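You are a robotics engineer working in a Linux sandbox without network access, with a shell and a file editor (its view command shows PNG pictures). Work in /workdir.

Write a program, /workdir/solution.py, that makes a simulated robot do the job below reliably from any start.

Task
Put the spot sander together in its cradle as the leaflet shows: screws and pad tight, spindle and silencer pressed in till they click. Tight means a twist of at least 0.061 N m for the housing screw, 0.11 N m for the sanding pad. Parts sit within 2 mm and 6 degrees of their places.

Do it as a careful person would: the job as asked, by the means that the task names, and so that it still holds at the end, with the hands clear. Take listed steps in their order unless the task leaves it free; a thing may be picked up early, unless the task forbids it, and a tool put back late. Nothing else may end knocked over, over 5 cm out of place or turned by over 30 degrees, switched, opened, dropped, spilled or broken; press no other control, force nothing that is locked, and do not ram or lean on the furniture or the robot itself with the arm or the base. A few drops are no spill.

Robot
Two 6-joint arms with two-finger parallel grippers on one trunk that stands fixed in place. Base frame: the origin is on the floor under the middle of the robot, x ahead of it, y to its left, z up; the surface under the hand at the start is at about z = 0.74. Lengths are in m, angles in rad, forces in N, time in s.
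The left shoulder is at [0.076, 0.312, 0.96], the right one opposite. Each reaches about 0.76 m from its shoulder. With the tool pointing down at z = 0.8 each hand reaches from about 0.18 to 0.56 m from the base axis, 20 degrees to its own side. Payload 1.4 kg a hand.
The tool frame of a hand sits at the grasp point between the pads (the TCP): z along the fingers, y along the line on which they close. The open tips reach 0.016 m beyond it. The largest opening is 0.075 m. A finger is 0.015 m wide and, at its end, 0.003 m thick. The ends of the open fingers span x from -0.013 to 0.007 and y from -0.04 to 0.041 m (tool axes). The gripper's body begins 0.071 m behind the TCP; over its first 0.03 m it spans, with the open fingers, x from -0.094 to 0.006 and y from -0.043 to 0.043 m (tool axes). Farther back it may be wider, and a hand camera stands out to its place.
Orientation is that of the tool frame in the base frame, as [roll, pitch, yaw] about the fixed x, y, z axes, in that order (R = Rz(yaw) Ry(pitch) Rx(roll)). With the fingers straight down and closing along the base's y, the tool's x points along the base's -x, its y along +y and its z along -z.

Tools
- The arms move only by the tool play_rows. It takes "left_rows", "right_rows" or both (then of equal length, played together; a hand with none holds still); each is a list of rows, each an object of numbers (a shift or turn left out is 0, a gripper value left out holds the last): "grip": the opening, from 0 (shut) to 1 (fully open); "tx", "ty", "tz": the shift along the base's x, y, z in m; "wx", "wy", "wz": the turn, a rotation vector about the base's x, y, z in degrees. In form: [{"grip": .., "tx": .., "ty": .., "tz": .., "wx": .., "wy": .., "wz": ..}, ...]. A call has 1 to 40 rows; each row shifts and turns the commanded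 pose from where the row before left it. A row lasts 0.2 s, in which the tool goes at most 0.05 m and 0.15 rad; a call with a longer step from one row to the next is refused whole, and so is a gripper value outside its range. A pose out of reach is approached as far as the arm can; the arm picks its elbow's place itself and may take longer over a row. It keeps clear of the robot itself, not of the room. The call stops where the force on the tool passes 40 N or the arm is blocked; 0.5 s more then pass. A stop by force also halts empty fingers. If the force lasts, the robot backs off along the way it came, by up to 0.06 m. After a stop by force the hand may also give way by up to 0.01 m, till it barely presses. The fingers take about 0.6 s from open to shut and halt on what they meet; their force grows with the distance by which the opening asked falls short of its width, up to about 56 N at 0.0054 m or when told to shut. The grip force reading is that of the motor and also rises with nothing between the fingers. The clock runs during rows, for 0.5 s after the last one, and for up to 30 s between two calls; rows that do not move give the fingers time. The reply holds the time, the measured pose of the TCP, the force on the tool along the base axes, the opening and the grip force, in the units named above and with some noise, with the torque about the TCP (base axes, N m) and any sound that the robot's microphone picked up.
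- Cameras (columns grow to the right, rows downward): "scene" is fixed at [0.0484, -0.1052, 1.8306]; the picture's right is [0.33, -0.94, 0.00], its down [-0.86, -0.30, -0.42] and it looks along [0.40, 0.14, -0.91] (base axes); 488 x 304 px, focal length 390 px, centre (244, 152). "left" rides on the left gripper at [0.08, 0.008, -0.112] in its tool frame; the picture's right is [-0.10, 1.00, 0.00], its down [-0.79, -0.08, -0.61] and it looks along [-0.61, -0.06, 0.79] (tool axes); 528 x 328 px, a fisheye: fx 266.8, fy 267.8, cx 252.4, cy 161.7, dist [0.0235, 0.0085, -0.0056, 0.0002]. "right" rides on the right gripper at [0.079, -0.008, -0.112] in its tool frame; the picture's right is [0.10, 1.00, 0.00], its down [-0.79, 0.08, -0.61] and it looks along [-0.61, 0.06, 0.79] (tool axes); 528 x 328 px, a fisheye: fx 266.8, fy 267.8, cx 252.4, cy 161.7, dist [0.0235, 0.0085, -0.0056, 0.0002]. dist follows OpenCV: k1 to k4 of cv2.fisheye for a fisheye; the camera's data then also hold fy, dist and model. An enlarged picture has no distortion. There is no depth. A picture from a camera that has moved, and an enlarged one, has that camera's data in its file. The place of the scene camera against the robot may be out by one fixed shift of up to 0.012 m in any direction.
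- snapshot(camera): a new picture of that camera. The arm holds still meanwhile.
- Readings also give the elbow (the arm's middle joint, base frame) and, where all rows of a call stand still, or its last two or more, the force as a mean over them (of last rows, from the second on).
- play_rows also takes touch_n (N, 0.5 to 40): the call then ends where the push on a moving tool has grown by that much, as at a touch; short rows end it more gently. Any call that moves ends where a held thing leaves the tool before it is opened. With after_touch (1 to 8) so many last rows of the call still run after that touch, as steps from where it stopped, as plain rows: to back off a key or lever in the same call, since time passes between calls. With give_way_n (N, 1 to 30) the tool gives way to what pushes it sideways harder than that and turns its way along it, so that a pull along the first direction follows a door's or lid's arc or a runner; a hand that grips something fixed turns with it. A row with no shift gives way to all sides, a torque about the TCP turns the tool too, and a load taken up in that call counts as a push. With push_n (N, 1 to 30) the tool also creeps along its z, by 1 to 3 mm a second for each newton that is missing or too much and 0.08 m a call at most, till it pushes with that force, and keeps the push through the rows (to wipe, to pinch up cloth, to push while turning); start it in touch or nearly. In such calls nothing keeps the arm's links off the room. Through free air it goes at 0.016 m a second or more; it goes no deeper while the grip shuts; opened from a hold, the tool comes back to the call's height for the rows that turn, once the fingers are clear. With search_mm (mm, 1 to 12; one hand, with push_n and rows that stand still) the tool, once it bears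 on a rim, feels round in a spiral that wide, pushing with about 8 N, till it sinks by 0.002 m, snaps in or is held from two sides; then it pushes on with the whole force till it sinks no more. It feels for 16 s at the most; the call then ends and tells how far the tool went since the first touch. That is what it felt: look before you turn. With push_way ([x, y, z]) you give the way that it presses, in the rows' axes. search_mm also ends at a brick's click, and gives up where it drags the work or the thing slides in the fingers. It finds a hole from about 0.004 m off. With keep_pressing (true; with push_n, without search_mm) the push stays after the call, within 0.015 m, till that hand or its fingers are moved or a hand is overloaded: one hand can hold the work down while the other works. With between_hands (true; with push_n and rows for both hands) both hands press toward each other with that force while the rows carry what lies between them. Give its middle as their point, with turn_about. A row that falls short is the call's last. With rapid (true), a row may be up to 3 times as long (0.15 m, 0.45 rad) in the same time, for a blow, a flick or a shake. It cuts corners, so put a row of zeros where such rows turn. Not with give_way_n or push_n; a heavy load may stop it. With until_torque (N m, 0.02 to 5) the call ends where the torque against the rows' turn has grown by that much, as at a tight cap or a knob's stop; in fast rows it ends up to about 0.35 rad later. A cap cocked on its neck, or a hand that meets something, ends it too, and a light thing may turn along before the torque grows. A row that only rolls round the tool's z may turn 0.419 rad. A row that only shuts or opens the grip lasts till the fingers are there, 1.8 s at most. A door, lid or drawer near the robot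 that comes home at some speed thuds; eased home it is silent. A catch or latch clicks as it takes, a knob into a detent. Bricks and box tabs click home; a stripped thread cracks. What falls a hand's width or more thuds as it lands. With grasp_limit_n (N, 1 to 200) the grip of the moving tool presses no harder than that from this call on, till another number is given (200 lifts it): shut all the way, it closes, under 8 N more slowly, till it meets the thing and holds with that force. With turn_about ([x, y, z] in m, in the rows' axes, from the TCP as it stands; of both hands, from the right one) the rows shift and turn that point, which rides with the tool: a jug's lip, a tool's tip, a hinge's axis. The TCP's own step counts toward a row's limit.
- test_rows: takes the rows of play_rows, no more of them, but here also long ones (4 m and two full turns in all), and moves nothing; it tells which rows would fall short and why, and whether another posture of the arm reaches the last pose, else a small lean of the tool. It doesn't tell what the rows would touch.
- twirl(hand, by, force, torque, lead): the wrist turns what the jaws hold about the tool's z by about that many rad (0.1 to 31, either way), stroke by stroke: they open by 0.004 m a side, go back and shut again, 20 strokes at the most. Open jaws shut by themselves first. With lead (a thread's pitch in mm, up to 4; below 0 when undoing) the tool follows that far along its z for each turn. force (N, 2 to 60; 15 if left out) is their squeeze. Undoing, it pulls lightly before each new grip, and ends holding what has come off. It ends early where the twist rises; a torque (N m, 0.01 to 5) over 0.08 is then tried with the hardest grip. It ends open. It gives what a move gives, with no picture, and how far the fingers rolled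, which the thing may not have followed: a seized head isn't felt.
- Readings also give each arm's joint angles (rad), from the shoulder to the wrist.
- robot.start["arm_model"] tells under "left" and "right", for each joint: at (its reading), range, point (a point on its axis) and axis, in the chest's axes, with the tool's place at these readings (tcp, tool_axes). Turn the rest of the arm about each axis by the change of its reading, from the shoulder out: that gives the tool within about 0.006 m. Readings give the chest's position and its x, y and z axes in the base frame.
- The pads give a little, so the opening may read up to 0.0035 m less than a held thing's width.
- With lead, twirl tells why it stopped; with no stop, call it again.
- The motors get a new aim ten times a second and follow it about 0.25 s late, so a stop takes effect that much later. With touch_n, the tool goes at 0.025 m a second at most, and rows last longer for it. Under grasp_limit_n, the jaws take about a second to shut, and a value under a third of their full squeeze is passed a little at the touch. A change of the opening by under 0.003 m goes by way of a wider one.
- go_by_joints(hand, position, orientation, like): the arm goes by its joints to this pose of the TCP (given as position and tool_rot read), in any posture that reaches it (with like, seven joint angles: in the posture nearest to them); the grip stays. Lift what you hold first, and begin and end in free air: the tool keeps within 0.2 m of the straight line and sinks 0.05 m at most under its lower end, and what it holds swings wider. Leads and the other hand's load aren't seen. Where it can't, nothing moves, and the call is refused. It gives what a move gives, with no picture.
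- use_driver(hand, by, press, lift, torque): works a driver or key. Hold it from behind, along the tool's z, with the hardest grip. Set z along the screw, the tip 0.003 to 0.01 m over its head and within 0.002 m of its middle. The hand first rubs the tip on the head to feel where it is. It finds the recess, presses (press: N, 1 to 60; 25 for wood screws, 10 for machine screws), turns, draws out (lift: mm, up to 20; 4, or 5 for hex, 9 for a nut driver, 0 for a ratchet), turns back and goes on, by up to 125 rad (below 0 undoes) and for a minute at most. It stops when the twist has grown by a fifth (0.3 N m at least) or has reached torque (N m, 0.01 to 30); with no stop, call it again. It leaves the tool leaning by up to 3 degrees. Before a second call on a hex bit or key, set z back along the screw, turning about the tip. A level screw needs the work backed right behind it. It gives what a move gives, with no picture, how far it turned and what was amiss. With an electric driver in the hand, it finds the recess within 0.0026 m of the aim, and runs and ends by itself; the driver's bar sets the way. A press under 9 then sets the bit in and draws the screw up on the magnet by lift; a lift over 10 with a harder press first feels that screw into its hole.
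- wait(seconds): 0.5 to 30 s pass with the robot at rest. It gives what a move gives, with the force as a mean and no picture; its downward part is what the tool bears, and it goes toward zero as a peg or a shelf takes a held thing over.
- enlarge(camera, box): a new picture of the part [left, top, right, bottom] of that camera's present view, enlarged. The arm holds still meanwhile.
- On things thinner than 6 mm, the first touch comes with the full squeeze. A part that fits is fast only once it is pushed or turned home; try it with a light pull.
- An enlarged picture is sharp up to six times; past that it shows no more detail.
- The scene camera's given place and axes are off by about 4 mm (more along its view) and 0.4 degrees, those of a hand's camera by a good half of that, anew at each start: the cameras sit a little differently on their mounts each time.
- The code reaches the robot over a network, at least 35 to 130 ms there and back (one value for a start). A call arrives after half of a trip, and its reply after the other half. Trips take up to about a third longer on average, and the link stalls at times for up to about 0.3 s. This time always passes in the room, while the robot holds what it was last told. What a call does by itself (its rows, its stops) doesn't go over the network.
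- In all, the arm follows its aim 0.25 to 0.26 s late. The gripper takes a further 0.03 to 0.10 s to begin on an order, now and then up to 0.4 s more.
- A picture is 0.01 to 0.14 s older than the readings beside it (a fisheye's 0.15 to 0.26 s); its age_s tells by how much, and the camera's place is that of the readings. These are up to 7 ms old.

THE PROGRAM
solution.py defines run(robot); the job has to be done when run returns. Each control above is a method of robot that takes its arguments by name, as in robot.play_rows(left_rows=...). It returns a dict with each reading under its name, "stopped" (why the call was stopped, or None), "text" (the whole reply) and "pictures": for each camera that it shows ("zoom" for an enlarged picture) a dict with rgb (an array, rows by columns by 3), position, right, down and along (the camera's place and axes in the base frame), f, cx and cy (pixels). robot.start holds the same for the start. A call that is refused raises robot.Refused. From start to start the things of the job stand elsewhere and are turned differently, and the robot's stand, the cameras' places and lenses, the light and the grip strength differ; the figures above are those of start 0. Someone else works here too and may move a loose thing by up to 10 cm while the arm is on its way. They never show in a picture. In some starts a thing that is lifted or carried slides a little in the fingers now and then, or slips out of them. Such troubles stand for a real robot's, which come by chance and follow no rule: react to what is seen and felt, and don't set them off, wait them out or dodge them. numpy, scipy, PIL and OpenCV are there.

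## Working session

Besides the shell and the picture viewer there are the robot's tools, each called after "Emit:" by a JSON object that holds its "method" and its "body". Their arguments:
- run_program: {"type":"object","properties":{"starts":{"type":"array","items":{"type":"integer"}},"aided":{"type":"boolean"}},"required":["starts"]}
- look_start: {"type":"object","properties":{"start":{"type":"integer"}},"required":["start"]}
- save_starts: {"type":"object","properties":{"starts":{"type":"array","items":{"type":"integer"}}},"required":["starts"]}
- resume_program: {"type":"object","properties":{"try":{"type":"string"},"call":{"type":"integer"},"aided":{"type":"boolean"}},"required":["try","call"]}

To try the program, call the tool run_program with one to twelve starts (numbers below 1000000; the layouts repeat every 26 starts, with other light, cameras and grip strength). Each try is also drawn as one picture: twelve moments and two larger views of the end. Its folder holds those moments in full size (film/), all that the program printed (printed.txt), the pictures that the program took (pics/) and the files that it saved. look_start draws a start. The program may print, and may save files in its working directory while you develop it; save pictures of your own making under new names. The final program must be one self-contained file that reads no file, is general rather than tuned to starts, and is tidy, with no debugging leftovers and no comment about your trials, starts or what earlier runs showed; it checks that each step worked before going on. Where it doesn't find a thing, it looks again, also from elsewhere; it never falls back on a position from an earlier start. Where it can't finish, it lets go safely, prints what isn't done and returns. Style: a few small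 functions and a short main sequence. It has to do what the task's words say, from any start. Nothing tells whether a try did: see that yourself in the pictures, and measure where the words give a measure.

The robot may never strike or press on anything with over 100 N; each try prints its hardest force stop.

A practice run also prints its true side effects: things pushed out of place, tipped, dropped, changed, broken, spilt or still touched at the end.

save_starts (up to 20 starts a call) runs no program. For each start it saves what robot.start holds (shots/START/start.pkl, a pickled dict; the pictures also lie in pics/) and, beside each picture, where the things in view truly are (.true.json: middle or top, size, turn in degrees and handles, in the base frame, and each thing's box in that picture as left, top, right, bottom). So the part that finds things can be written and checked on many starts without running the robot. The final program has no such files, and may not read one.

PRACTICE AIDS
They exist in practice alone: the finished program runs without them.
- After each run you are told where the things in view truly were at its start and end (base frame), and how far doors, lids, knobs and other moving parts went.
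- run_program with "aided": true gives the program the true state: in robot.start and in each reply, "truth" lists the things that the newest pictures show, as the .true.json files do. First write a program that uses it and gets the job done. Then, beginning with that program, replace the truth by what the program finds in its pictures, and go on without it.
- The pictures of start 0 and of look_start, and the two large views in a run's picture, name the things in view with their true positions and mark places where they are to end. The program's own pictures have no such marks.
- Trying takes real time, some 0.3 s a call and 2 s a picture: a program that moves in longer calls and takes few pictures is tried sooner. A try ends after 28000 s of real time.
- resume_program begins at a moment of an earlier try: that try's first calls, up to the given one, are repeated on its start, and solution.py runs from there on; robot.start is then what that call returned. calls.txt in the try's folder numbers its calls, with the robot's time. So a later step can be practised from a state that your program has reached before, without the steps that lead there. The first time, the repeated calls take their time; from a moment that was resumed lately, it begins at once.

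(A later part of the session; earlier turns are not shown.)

View /workdir/v/a.png

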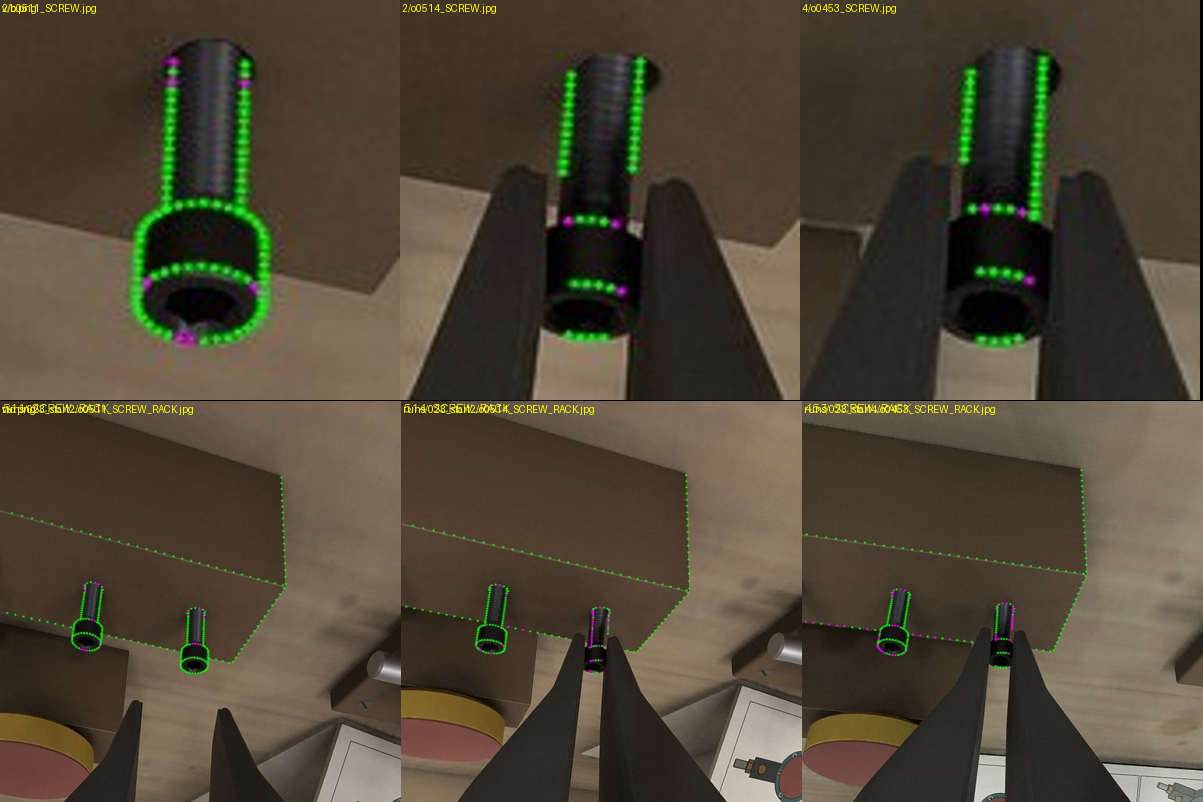

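```bash
cd /workdir; ls; ls src tools; wc -l src/*
```

```text
old
pics
runs
shots
solution.py
src
start0
tools
v
src:
a_kin.py
b_shape.py
c_models.py
d_vision.py
e_arm.py
f_plan.py
g_bench.py
h_hands.py
i_steps.py
j_survey.py
k_main.py

tools:
an1.py
an10.py
an11.py
an12.py
an13.py
an14.py
an15.py
an16.py
an2.py
an3.py
an4.py
an5.py
an6.py
an7.py
an8.py
an9.py
bp.py
cr.py
crop.py
dev.py
downs.py
e2.py
e3.py
e4.py
ed.py
ex.py
fake.py
ff.py
ff2.py
kin0.py
lay.py
lay2.py
lays.py
lib.py
mk.sh
mont.py
pf.py
pf2.py
pf3.py
pf4.py
sim.py
t1.py
t2.py
t3.py
t4.py
v1.py
x1.py
x2.py
x3.py
x4.py
x5.py
x6.py
x7.py
x8.py
x9.py
  140 src/a_kin.py
  139 src/b_shape.py
  147 src/c_models.py
  216 src/d_vision.py
  282 src/e_arm.py
  167 src/f_plan.py
  198 src/g_bench.py
  320 src/h_hands.py
   97 src/i_steps.py
  139 src/j_survey.py
  120 src/k_main.py
 1965 total
```

```bash
cd /workdir; cat src/e_arm.py src/f_plan.py
```

```text
# ---------------------------------------------------------------- an arm and where its hand truly is

class Trouble(Exception):
    """A step did not work."""


class Calibration:
    """A Kalman filter for the errors of an arm's readings.

    Its state: for each joint an offset, a passing error, a gain, a sag and a backlash; then the place of
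    the base in the bench frame and a turn of the camera on its mount.
    """
    PASSING = np.array([1.5, 1.5, 2.5, 4, 2.5, 4]) * 1e-3
    USUAL = np.array([0, 0.9, 1.5, 0.6, 0, 0])
    BACKLASH = np.array([2.9, 1.5, 1.8, 2, 2, 2.4]) * 1e-3
    FRICTION = np.array([3.5, 6, 4, 3, 2, 3]) * 1e-3

    def __init__(self, hand, base):
        self.hand, self.lash, self.drag = hand, np.zeros(6), np.zeros(6)
        self.x = np.r_[np.zeros(12), np.zeros(12), -self.BACKLASH, base, np.zeros(3)]
        self.P = np.diag(np.r_[[0.05] * 6, self.PASSING, [0.012] * 6, 0, [0.05] * 4, 0, [0.0007] * 6,
                               0.008, 0.008, 0.004, [0.004] * 3] ** 2)

    @property
    def base(self):
        return self.x[30:33]

    def terms(self, q, lash):
        return np.ones(6), np.ones(6), q - self.USUAL, levers(q), self.lash if lash is None else lash

    def true_joints(self, q, lash=None):
        return q + sum(term * x for term, x in zip(self.terms(q, lash), self.x[:30].reshape(5, 6)))

    def true_pose(self, q):
        return shifted(forward(self.hand, self.true_joints(q)), self.base)

    def read_joints(self, T, lash=None):
        """What the joints read with the tool truly at T."""
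        true = q = joints(self.hand, shifted(T, -self.base))
        for _ in range(3):
            q = q + true - self.true_joints(q, lash)
        return q

    def follow(self, change):
        """Takes a change of the joints' aims through their friction and their backlash."""
        pull = self.drag + change
        self.drag = np.clip(pull, -self.FRICTION, self.FRICTION)
        self.lash = np.clip(self.lash + (pull - self.drag) / self.BACKLASH, -1, 1)

    def moved(self, change):
        keep = np.ones(len(self.x))
        keep[6:12] = np.exp(-np.linalg.norm(change) / 0.4 - 0.02)
        self.x, self.P = self.x * keep, self.P * np.outer(keep, keep)
        self.P[6:12, 6:12] += np.diag((1 - keep[6:12] ** 2) * self.PASSING ** 2)

    def effect(self, q, camera, p):
        """How each state shifts and turns what the camera places at p."""
        _, points, axes = linkage(self.hand, self.true_joints(q))
        about_joints = np.vstack([np.cross(axes, p - points - self.base).T, axes.T])
        about_camera = np.vstack([np.cross(camera[:3, :3].T, p - camera[:3, 3]).T, camera[:3, :3]])
        return np.hstack([*(about_joints * term for term in self.terms(q, None)), np.eye(6, 3), about_camera])

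    def correct(self, q, camera, seen, known, cov):
        """Learns from a fit of a thing whose pose is known to cov, and returns the thing's likeliest pose."""
        H = self.effect(q, camera, seen.T[:3, 3])
        miss = gap(seen.T, known)
        rough = doubt(*(0.1 + 0.06 * np.linalg.norm(miss.reshape(2, 3), axis=1) / (MM, DEG)))
        weight = np.linalg.inv(H @ self.P @ H.T + 2 * seen.cov + rough + cov)
        gain = self.P @ H.T @ weight
        self.x, self.P = self.x + gain @ miss, self.P - gain @ H @ self.P
        return nudged(known, -cov @ weight @ miss)


def fisheye_pixel(picture, d):
    off_axis = np.hypot(d[0], d[1])
    a = np.arctan2(off_axis, d[2])
    r = a * np.polyval([*picture['dist'][::-1], 1], a * a) / max(off_axis, 1e-9)
    return np.array([picture['cx'] + picture['f'] * r * d[0], picture['cy'] + picture['fy'] * r * d[1]])


class Arm:
    """An arm. It comes to every exact place from above and with each joint from the same side, so that
    friction and backlash always leave about the same lead between a joint's aim and its reading."""
    SIDES = np.array([-1, 1, 1, -1, -1, -1])
    ASIDE = np.array([14, 12, 14, 4, 11, 13]) * 1e-3
    STIFFNESS = np.array([80, 80, 80, 10, 10, 10])

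    def __init__(self, robot, hand, base):
        self.robot, self.hand, self.model = robot, hand, Calibration(hand, base)
        self.q, self.held, self.in_hand, self.clicked = None, None, None, False
        self.lead = self.SIDES * np.array([4.5, 6, 3, 3, 2, 3]) * 1e-3
        self.take(robot.start)
        self.aim = forward(hand, self.q)
        picture = robot.start['pictures'][hand]
        self.lens = self.mount = inv(self.aim) @ camera_pose(picture)
        self.optics = {k: picture[k] for k in ('f', 'fy', 'cx', 'cy', 'dist')} | {'size': np.array(picture['rgb'].shape[1::-1])}

    def read(self, T):
        q = joints(self.hand, T)
        if self.q is not None:
            self.model.moved(q - self.q)
        self.q, self.pinned = q, None

    def take(self, reply):
        h = self.hand
        self.read(pose(reply[h + '_position'], Rotation.from_euler('xyz', reply[h + '_tool_rot']).as_matrix()))
        self.width = reply[h + '_grip_width']
        self.clicked |= any(line.startswith('heard') and ('snap' in line or 'click' in line) for line in reply.get('text', '').splitlines())

    @property
    def T(self):
        return self.pinned if self.pinned is not None else self.model.true_pose(self.q)

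    @property
    def camera(self):
        return self.T @ self.lens @ pose(R=rot(self.model.x[33:]))

    def slack(self, T):
        q = self.model.read_joints(T)
        return np.minimum(slack(q), slack(self.model.true_joints(q)))

    def bearing(self, p):
        """The direction in which the arm reaches out to p."""
        out = p - self.model.base - SHOULDER[self.hand]
        return np.arctan2(out[1], out[0])

    def play(self, aims, width=None, **options):
        """Plays a row for each commanded pose; returns why the call was stopped, if it was."""
        for first in range(0, len(aims), 40):
            rows, played = [], [self.aim]
            for aim in aims[first:first + 40]:
                d = gap(played[-1], aim)
                shift, turn = d[:3].round(4), (d[3:] / DEG).round(1)
                played.append(nudged(played[-1], np.r_[shift, turn * DEG]))
                rows.append(dict(zip(('tx', 'ty', 'tz', 'wx', 'wy', 'wz'), np.r_[shift, turn].tolist())))
                if width is not None:
                    rows[-1]['grip'] = float(np.clip(width / WIDEST, 0, 1))
            try:
                reply = self.robot.play_rows(**{self.hand + '_rows': rows}, **options)
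            except self.robot.Refused as refusal:
                raise Trouble(f'the {self.hand} arm refused a move: {refusal}')
            for change in np.diff(joints(self.hand, np.array(played)), axis=0):
                self.model.follow(change)
            self.take(reply)
            self.aim = forward(self.hand, self.q) if reply['stopped'] else played[-1]
            if reply['stopped']:
                break
        stopped = str(reply['stopped'] or '')
        if self.held and ('left the tool' in stopped or self.width < self.held.hold.width / 2):
            part, self.held = self.held, None
            raise Trouble(f'the {part.name} slipped out of the fingers')
        return stopped

    def grip(self, width, **options):
        return self.play([self.aim], width, **options)

    def strain(self, q, force):
        """How far the joints' aims must lead for the fingertips to bear on something with that force."""
        T, points, axes = linkage(self.hand, self.model.true_joints(q))
        return np.cross(axes, carry(T, [0, 0, 0.013]) - points) @ force / self.STIFFNESS

    def aim_for(self, T):
        q = self.model.read_joints(T, self.SIDES)
        return q + self.lead + self.strain(q, UP * (self.held.weight if self.held else 0))

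    def aims_along(self, poses):
        """Joint aims that lead the tool along these poses, whichever way each joint then turns."""
        sides = np.tanh(np.gradient(self.model.read_joints(poses), axis=0) / 0.004)
        return self.model.read_joints(poses, sides) + self.lead + (sides - self.SIDES) * self.model.FRICTION

    def move(self, aims, step=0.04, **options):
        """Goes through these joint aims, in rows at most a step long."""
        aims = [joints(self.hand, self.aim), *aims]
        return self.play([T for a, b in zip(aims, aims[1:]) for T in sweep(self.hand, a, b, step)], **options)

    def go(self, *poses, **options):
        return self.move([self.aim_for(T) for T in (*poses, poses[-1])], **options)

    def rise(self, by, step=0.012):
        self.go(self.T, *climb(self, self.T, self.T[2, 3] + by), step=step)

    def press(self, q, force):
        """Bears down with that force at the place where these joint aims would hold the tool."""
        return self.move([q + self.strain(q, -force * UP)] * 2, 0.005)

    def wiggle(self, size):
        """Circles with the wrist about the present aim, outward and in again."""
        q, turns = joints(self.hand, self.aim), np.arange(1, 24) * np.pi / 4
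        self.move([q + size * np.sin(a / 6) ** 0.5 * np.array([0, 0, 0, np.cos(a), np.sin(a), np.sin(a / 1.5)]) for a in turns] + [q])

    def shove(self, by, step):
        """Moves the present aim so that a free tool would shift by that much."""
        self.move([joints(self.hand, self.aim) + self.aim_for(shifted(self.T, by)) - self.aim_for(self.T)] * 2, step)

    def drop(self, T, high=0.01, fine=False):
        """Joint aims that come down to T from that much higher. In a fine drop the shoulder does not turn."""
        aims = [self.aim_for(shifted(T, up * UP)) for up in (high, 6.6 * MM, 3.3 * MM, 0, 0)]
        return [aims[0] - self.SIDES * self.ASIDE * (np.arange(6) >= fine)] * 2 + aims

    def change_for(self, T, fine=False):
        """The change of the joints that takes the tool to T; a fine one leaves the shoulder's turn to the wrist."""
        change = self.model.read_joints(T) - self.model.read_joints(self.T)
        if not fine:
            return change
        _, points, axes = linkage(self.hand, self.q)
        tip = carry(forward(self.hand, self.q) @ self.in_hand, [0, 0, 0])
        J = np.vstack([np.cross(axes, tip - points).T / (0.1 * MM), axes.T / (0.5 * DEG)])
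        return np.r_[0, np.linalg.lstsq(J[:, 1:], J @ change, rcond=None)[0]]

    def settle(self, T, high, within=1.5 * MM, tries=5):
        """Drops to T until the readings agree; tells whether they roughly do."""
        for k in range(tries):
            aims = self.drop(T, high)
            self.move(aims[2:3] * (k > 0) + aims, 0.02)
            miss = gap(self.T, T)
            self.lead += np.clip(self.change_for(T), -0.012, 0.012) * (0.5 if k else 0.7)
            off = max(np.hypot(*miss[:2]), abs(miss[2]))
            if off < within * (1 + k / 5):
                break
        return off < 4 * MM

    def body(self):
        """The hand's shapes, each with its pose."""
        return [(shape, self.T @ at) for shape, at in fingers(self.width) + [(PALM, np.eye(4))]]

    def limbs(self):
        """The whole arm as obstacles to the other."""
        _, points, _ = linkage(self.hand, self.model.true_joints(self.q))
        line = [a + (b - a) * k for a, b in ((points[2], points[3]), (points[3], points[4])) for k in (0, 0.25, 0.5, 0.75)]
        return self.body() + [(CAMERA, self.T)] + [(LINK, pose(p + self.model.base)) for p in line]

    def look(self, p, radius):
        """An enlarged picture of the ball of that radius around p."""
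        d = carry(inv(self.camera), p)
        return self.enlarge(fisheye_pixel(self.optics, d), np.clip(self.optics['f'] * radius / np.linalg.norm(d), 30, 160))

    def enlarge(self, middle, half):
        middle = np.clip(middle, half, self.optics['size'] - half)
        picture = self.robot.enlarge(camera=self.hand, box=np.r_[middle - half, middle + half].tolist())['pictures']['zoom']
        self.read(camera_pose(picture) @ inv(self.mount))
        view = View(picture, self.camera)
        view.blockers = [(shape, T, 1.2 * MM) for shape, T in self.body()]
        return view

    def learn(self, view, seen, known, cov=np.zeros((6, 6))):
        """Corrects the arm's errors, and the view's pose, by a fit in that view."""
        before, self.pinned = self.camera, None
        T = self.model.correct(self.q, view.T, seen, known, cov)
        view.shift(self.camera @ inv(before))
        return T

    def pin(self, view, T):
        """Takes the view's exact pose, and with it the tool's until the arm moves."""
        change = T @ inv(view.T)
        self.pinned = change @ self.T
        view.shift(change)

    def find_fingers(self):
        """Places the camera against the open fingers."""
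        view = self.look(carry(self.T, [0, 0, -0.003]), 0.058)
        view.T, view.blockers, group = self.mount, [], fingers(self.width)
        found = search(view, group, np.eye(4), doubt(5, 0.2), 0.009)
        if found.match > 0.6:
            self.lens = inv(found.T) @ self.mount
        return found.match > 0.6


WIDEST = 0.075


def sweep(hand, a, b, step):
    """Tool poses along the straight way between two sets of joint angles, at most a step apart."""
    count = 1
    while True:
        poses = [forward(hand, a + (b - a) * k / count) for k in range(count + 1)]
        gaps = np.array([gap(A, B) for A, B in zip(poses, poses[1:])])
        most = max(np.linalg.norm(gaps[:, :3], axis=1).max() / step, np.linalg.norm(gaps[:, 3:], axis=1).max() / 0.14)
        if most <= 1:
            return poses[1:]
        count = int(count * most) + 1


# ---------------------------------------------------------------- parts, and the ways to hold them

LEANS = np.arange(-30, 55, 6) * DEG
HEADINGS = np.arange(0, 360, 4) * DEG


Hold = namedtuple('Hold', 'width low force')
Seat = namedtuple('Seat', 'mate pose depth stop fast')
Rack = namedtuple('Rack', 'thing pose')


def hold(width, low, force=40):
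    """A hold across a width, with the fingertips so far above the part's foot (mm), and its squeeze."""
    return Hold(width * MM, low * MM, force)


def seat(mate, pose, depth, stop=0, fast=None):
    """A pose on a mate. The part enters a depth above it and is let go a stop above it (mm); fast is what then holds it."""
    return Seat(mate, pose, depth * MM, stop * MM, fast)


def lying(tilt, middle, height):
    """The rest of a long part that lies tilted that much, with the point that far up its axis at that height (mm)."""
    return pose(height * MM * UP, rot((0, tilt * DEG, 0))) @ flat(0, 0, -middle * MM)


def grasps_for(low, leans=LEANS, headings=HEADINGS, inset=0):
    """Tool poses in a part's frame, by lean and heading; the part's axis crosses the pads near their lowest corner."""
    def grasp(heading, lean):
        aside = 2.8 * MM * np.clip(lean / (25 * DEG), -1, 1)
        height = low + (5 * MM - abs(aside)) * abs(np.sin(lean))
        return tool(height * UP, heading, lean) @ flat(-0.55 * MM - aside, 0, inset - 0.016)
    return np.array([[grasp(heading, lean) for heading in headings] for lean in leans])


class Thing:
    """Something on the bench; it has a place once it has been found. It looks the same after a turn by its period
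    (0 if round), and may lie on the table in any of its rests."""

    def __init__(self, name, shape, period=0, place=None, rack=None, rests=(np.eye(4),)):
        self.name, self.shape, self.period, self.rests = name, shape, period * DEG, rests
        self.place, self.rack, self.home, self.sits = place, rack, rack, None
        self.group = [(shape, np.eye(4))]

    @property
    def T(self):
        if self.sits is not None:
            return self.seat.mate.T @ self.sits
        if self.rack:
            return None if self.rack.thing.T is None else self.rack.thing.T @ self.rack.pose
        return self.place

    goal = T


class Part(Thing):
    """A part of the sander. It lies loose or stands in a rack, until it sits on its mate; its weight is in N."""

    def __init__(self, name, shape, period, weight, hold, seat, play=(0.3, 0.5), rack=None, rests=(np.eye(4),), **ways):
        super().__init__(name, shape, period, None, rack, rests)
        self.weight, self.hold, self.seat = weight, hold, seat
        self.play = doubt((play[0], play[0], 0.1), (0.1, 0.1, play[1]))
        self.grasps = grasps_for(hold.low, **ways) if hold else None

    @property
    def goal(self):
        mate = self.seat.mate
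        return (mate.goal if mate.sits is None else mate.T) @ self.seat.pose

    def seats(self):
        """The poses on its mate that are as good as each other."""
        return np.array([self.seat.pose @ flat(yaw=a) for a in np.arange(0, 6.28, self.period or 4 * DEG)])

    def balls(self):
        """Balls that fill its round or boxed outline."""
        balls = []
        for s in self.shape.solids:
            r, z0, z1 = s[2:] if s.ndim == 1 else (self.shape.high[0], self.shape.low[2], self.shape.high[2])
            size = min(r, (z1 - z0) / 2, 4 * MM)
            for z in np.linspace(z0 + size, z1 - size, int((z1 - z0) / 0.008) + 1):
                for ring in {r - size, (r - size) / 2}:
                    balls += [(*polar(ring, a), z, size) for a in np.linspace(0, 360, int(ring / MM) + 1, endpoint=False)]
        return np.array(balls)


def clearance(poses, balls, obstacles, most=0.02, floor=-np.inf):
    """For each tool pose, how far the balls stay from the obstacles, up to `most`."""
    points, found = carry(poses, balls[:, :3]), np.full(len(poses), most)
    low, high = points.min(1), points.max(1)
    for shape, T in obstacles:
        corners = carry(T, np.array(np.meshgrid(*zip(shape.low, shape.high))).reshape(3, -1).T)
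        a, b = corners.min(0) - most, corners.max(0) + most
        if ((low < b + 0.04) & (high > a - 0.04)).all(1).any():
            i, j = np.nonzero(((points > a - balls[:, 3:]) & (points < b + balls[:, 3:])).all(2))
            np.minimum.at(found, i, shape.distance(carry(inv(T), points[i, j]), floor - T[2, 3]) - balls[j, 3])
    return found


def reach_ease(arm, tools, rise):
    """How easily the arm takes these tool poses, and the same a rise higher; minus infinity if it can't."""
    room = np.minimum(arm.slack(tools), arm.slack(shifted(tools, rise * UP)) + 0.02)
    q = arm.model.read_joints(tools)
    camera = carry(tools, [arm.lens[:3, 3]])[..., 0, 2]
    lean = np.arcsin(np.clip(-tools[..., 2, 0], -1, 1))
    roll = np.abs(tools[..., 2, 1])
    ease = np.minimum(room, 0.2) / 0.2 - 0.7 * np.abs(lean - 12 * DEG) - 0.1 * np.abs(q[..., 5]) - roll
    return np.where((room > 0.04) & (camera > 0.022) & (roll < 0.45), ease - 30 * np.maximum(0.035 - camera, 0), -np.inf)


def hold_ease(arm, tools, width, rise, obstacles, floor=-np.inf):
    """reach_ease, counting also how much room the hand has there and on its way up."""
    ease = reach_ease(arm, tools, rise)
    tips = [(x, side * (width + OPENING) / 2, 0.016) for x in (-4.5 * MM, 5.6 * MM) for side in (-1, 1)]
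    ease[carry(tools, tips)[..., 2].min(-1) < 0] = -np.inf
    able = ease > -np.inf
    if able.any():
        room = np.min([clearance(shifted(tools[able], up * UP), hand_balls(w), obstacles, 7 * MM, floor)
                       for up, w in ((0, width), (0, width + OPENING), (0.015, width + OPENING), (0.035, width + OPENING))], 0)
        ease[able] += np.where(room > 0.3 * MM, 1.5 * np.sqrt(np.maximum(room, 0) / (7 * MM)) - 1.5, -np.inf)
    return ease


OPENING = 9 * MM


def any_turn(part, ease):
    """For each grasp, the best ease among the turns that leave the part looking the same."""
    steps = round(part.period / (2 * np.pi) * ease.shape[1]) or 1
    return np.max([np.roll(ease, k, 1) for k in range(0, ease.shape[1], steps)], 0)


def both(a, b):
    return np.minimum(a, b) + 0.2 * np.maximum(np.maximum(a, b), -9)


# ---------------------------------------------------------------- ways through the air

def raised(arm, T, height):
    """T lifted to that height, and drawn in toward the shoulder as far as the reach demands."""
    a = arm.bearing(T[:3, 3])
    poses = np.array([shifted(T, [-k * np.cos(a), -k * np.sin(a), height - T[2, 3]]) for k in np.arange(0, 0.2, 0.004)])
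    room = arm.slack(poses)
    return poses[np.argmax(np.minimum(room, 0.04))]


def climb(arm, T, height):
    return [raised(arm, T, z) for z in np.linspace(T[2, 3], height, max(int((height - T[2, 3]) / 0.02 + 1.9), 0))[1:]]


def route(arm, goal, balls, obstacles):
    """The lowest way to the goal that keeps clear: the poses of its climb, and those of its descent."""
    best = (-np.inf, [], [goal])
    for height in (0, 0.07, 0.1, 0.13, 0.16, 0.19, 0.23):
        up, down = climb(arm, arm.T, height), climb(arm, goal, height)[::-1] + [goal]
        q = joints(arm.hand, shifted(np.array([arm.T] + up + down), -arm.model.base))
        poses = shifted(np.array([T for a, b in zip(q, q[1:]) for T in sweep(arm.hand, a, b, 0.012)]), arm.model.base)
        poses = np.array([arm.T, *poses])
        room = clearance(poses, balls, obstacles)
        room = np.minimum(room, (carry(poses, balls[:, :3])[..., 2] - balls[:, 3]).min(1))
        gone = np.r_[0, np.cumsum(np.linalg.norm(np.diff(poses[:, :3, 3], axis=0), axis=1))]
        need = np.minimum(np.minimum(room[0] + 0.12 * gone, room[-1] + 0.12 * (gone[-1] - gone)) - 2.5 * MM, 0.015)
        best = max(best, ((room - need).min() - 0.002 * height, up, down), key=lambda way: way[0])
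        if (room >= need).all():
            return up, down
    return best[1:]
```

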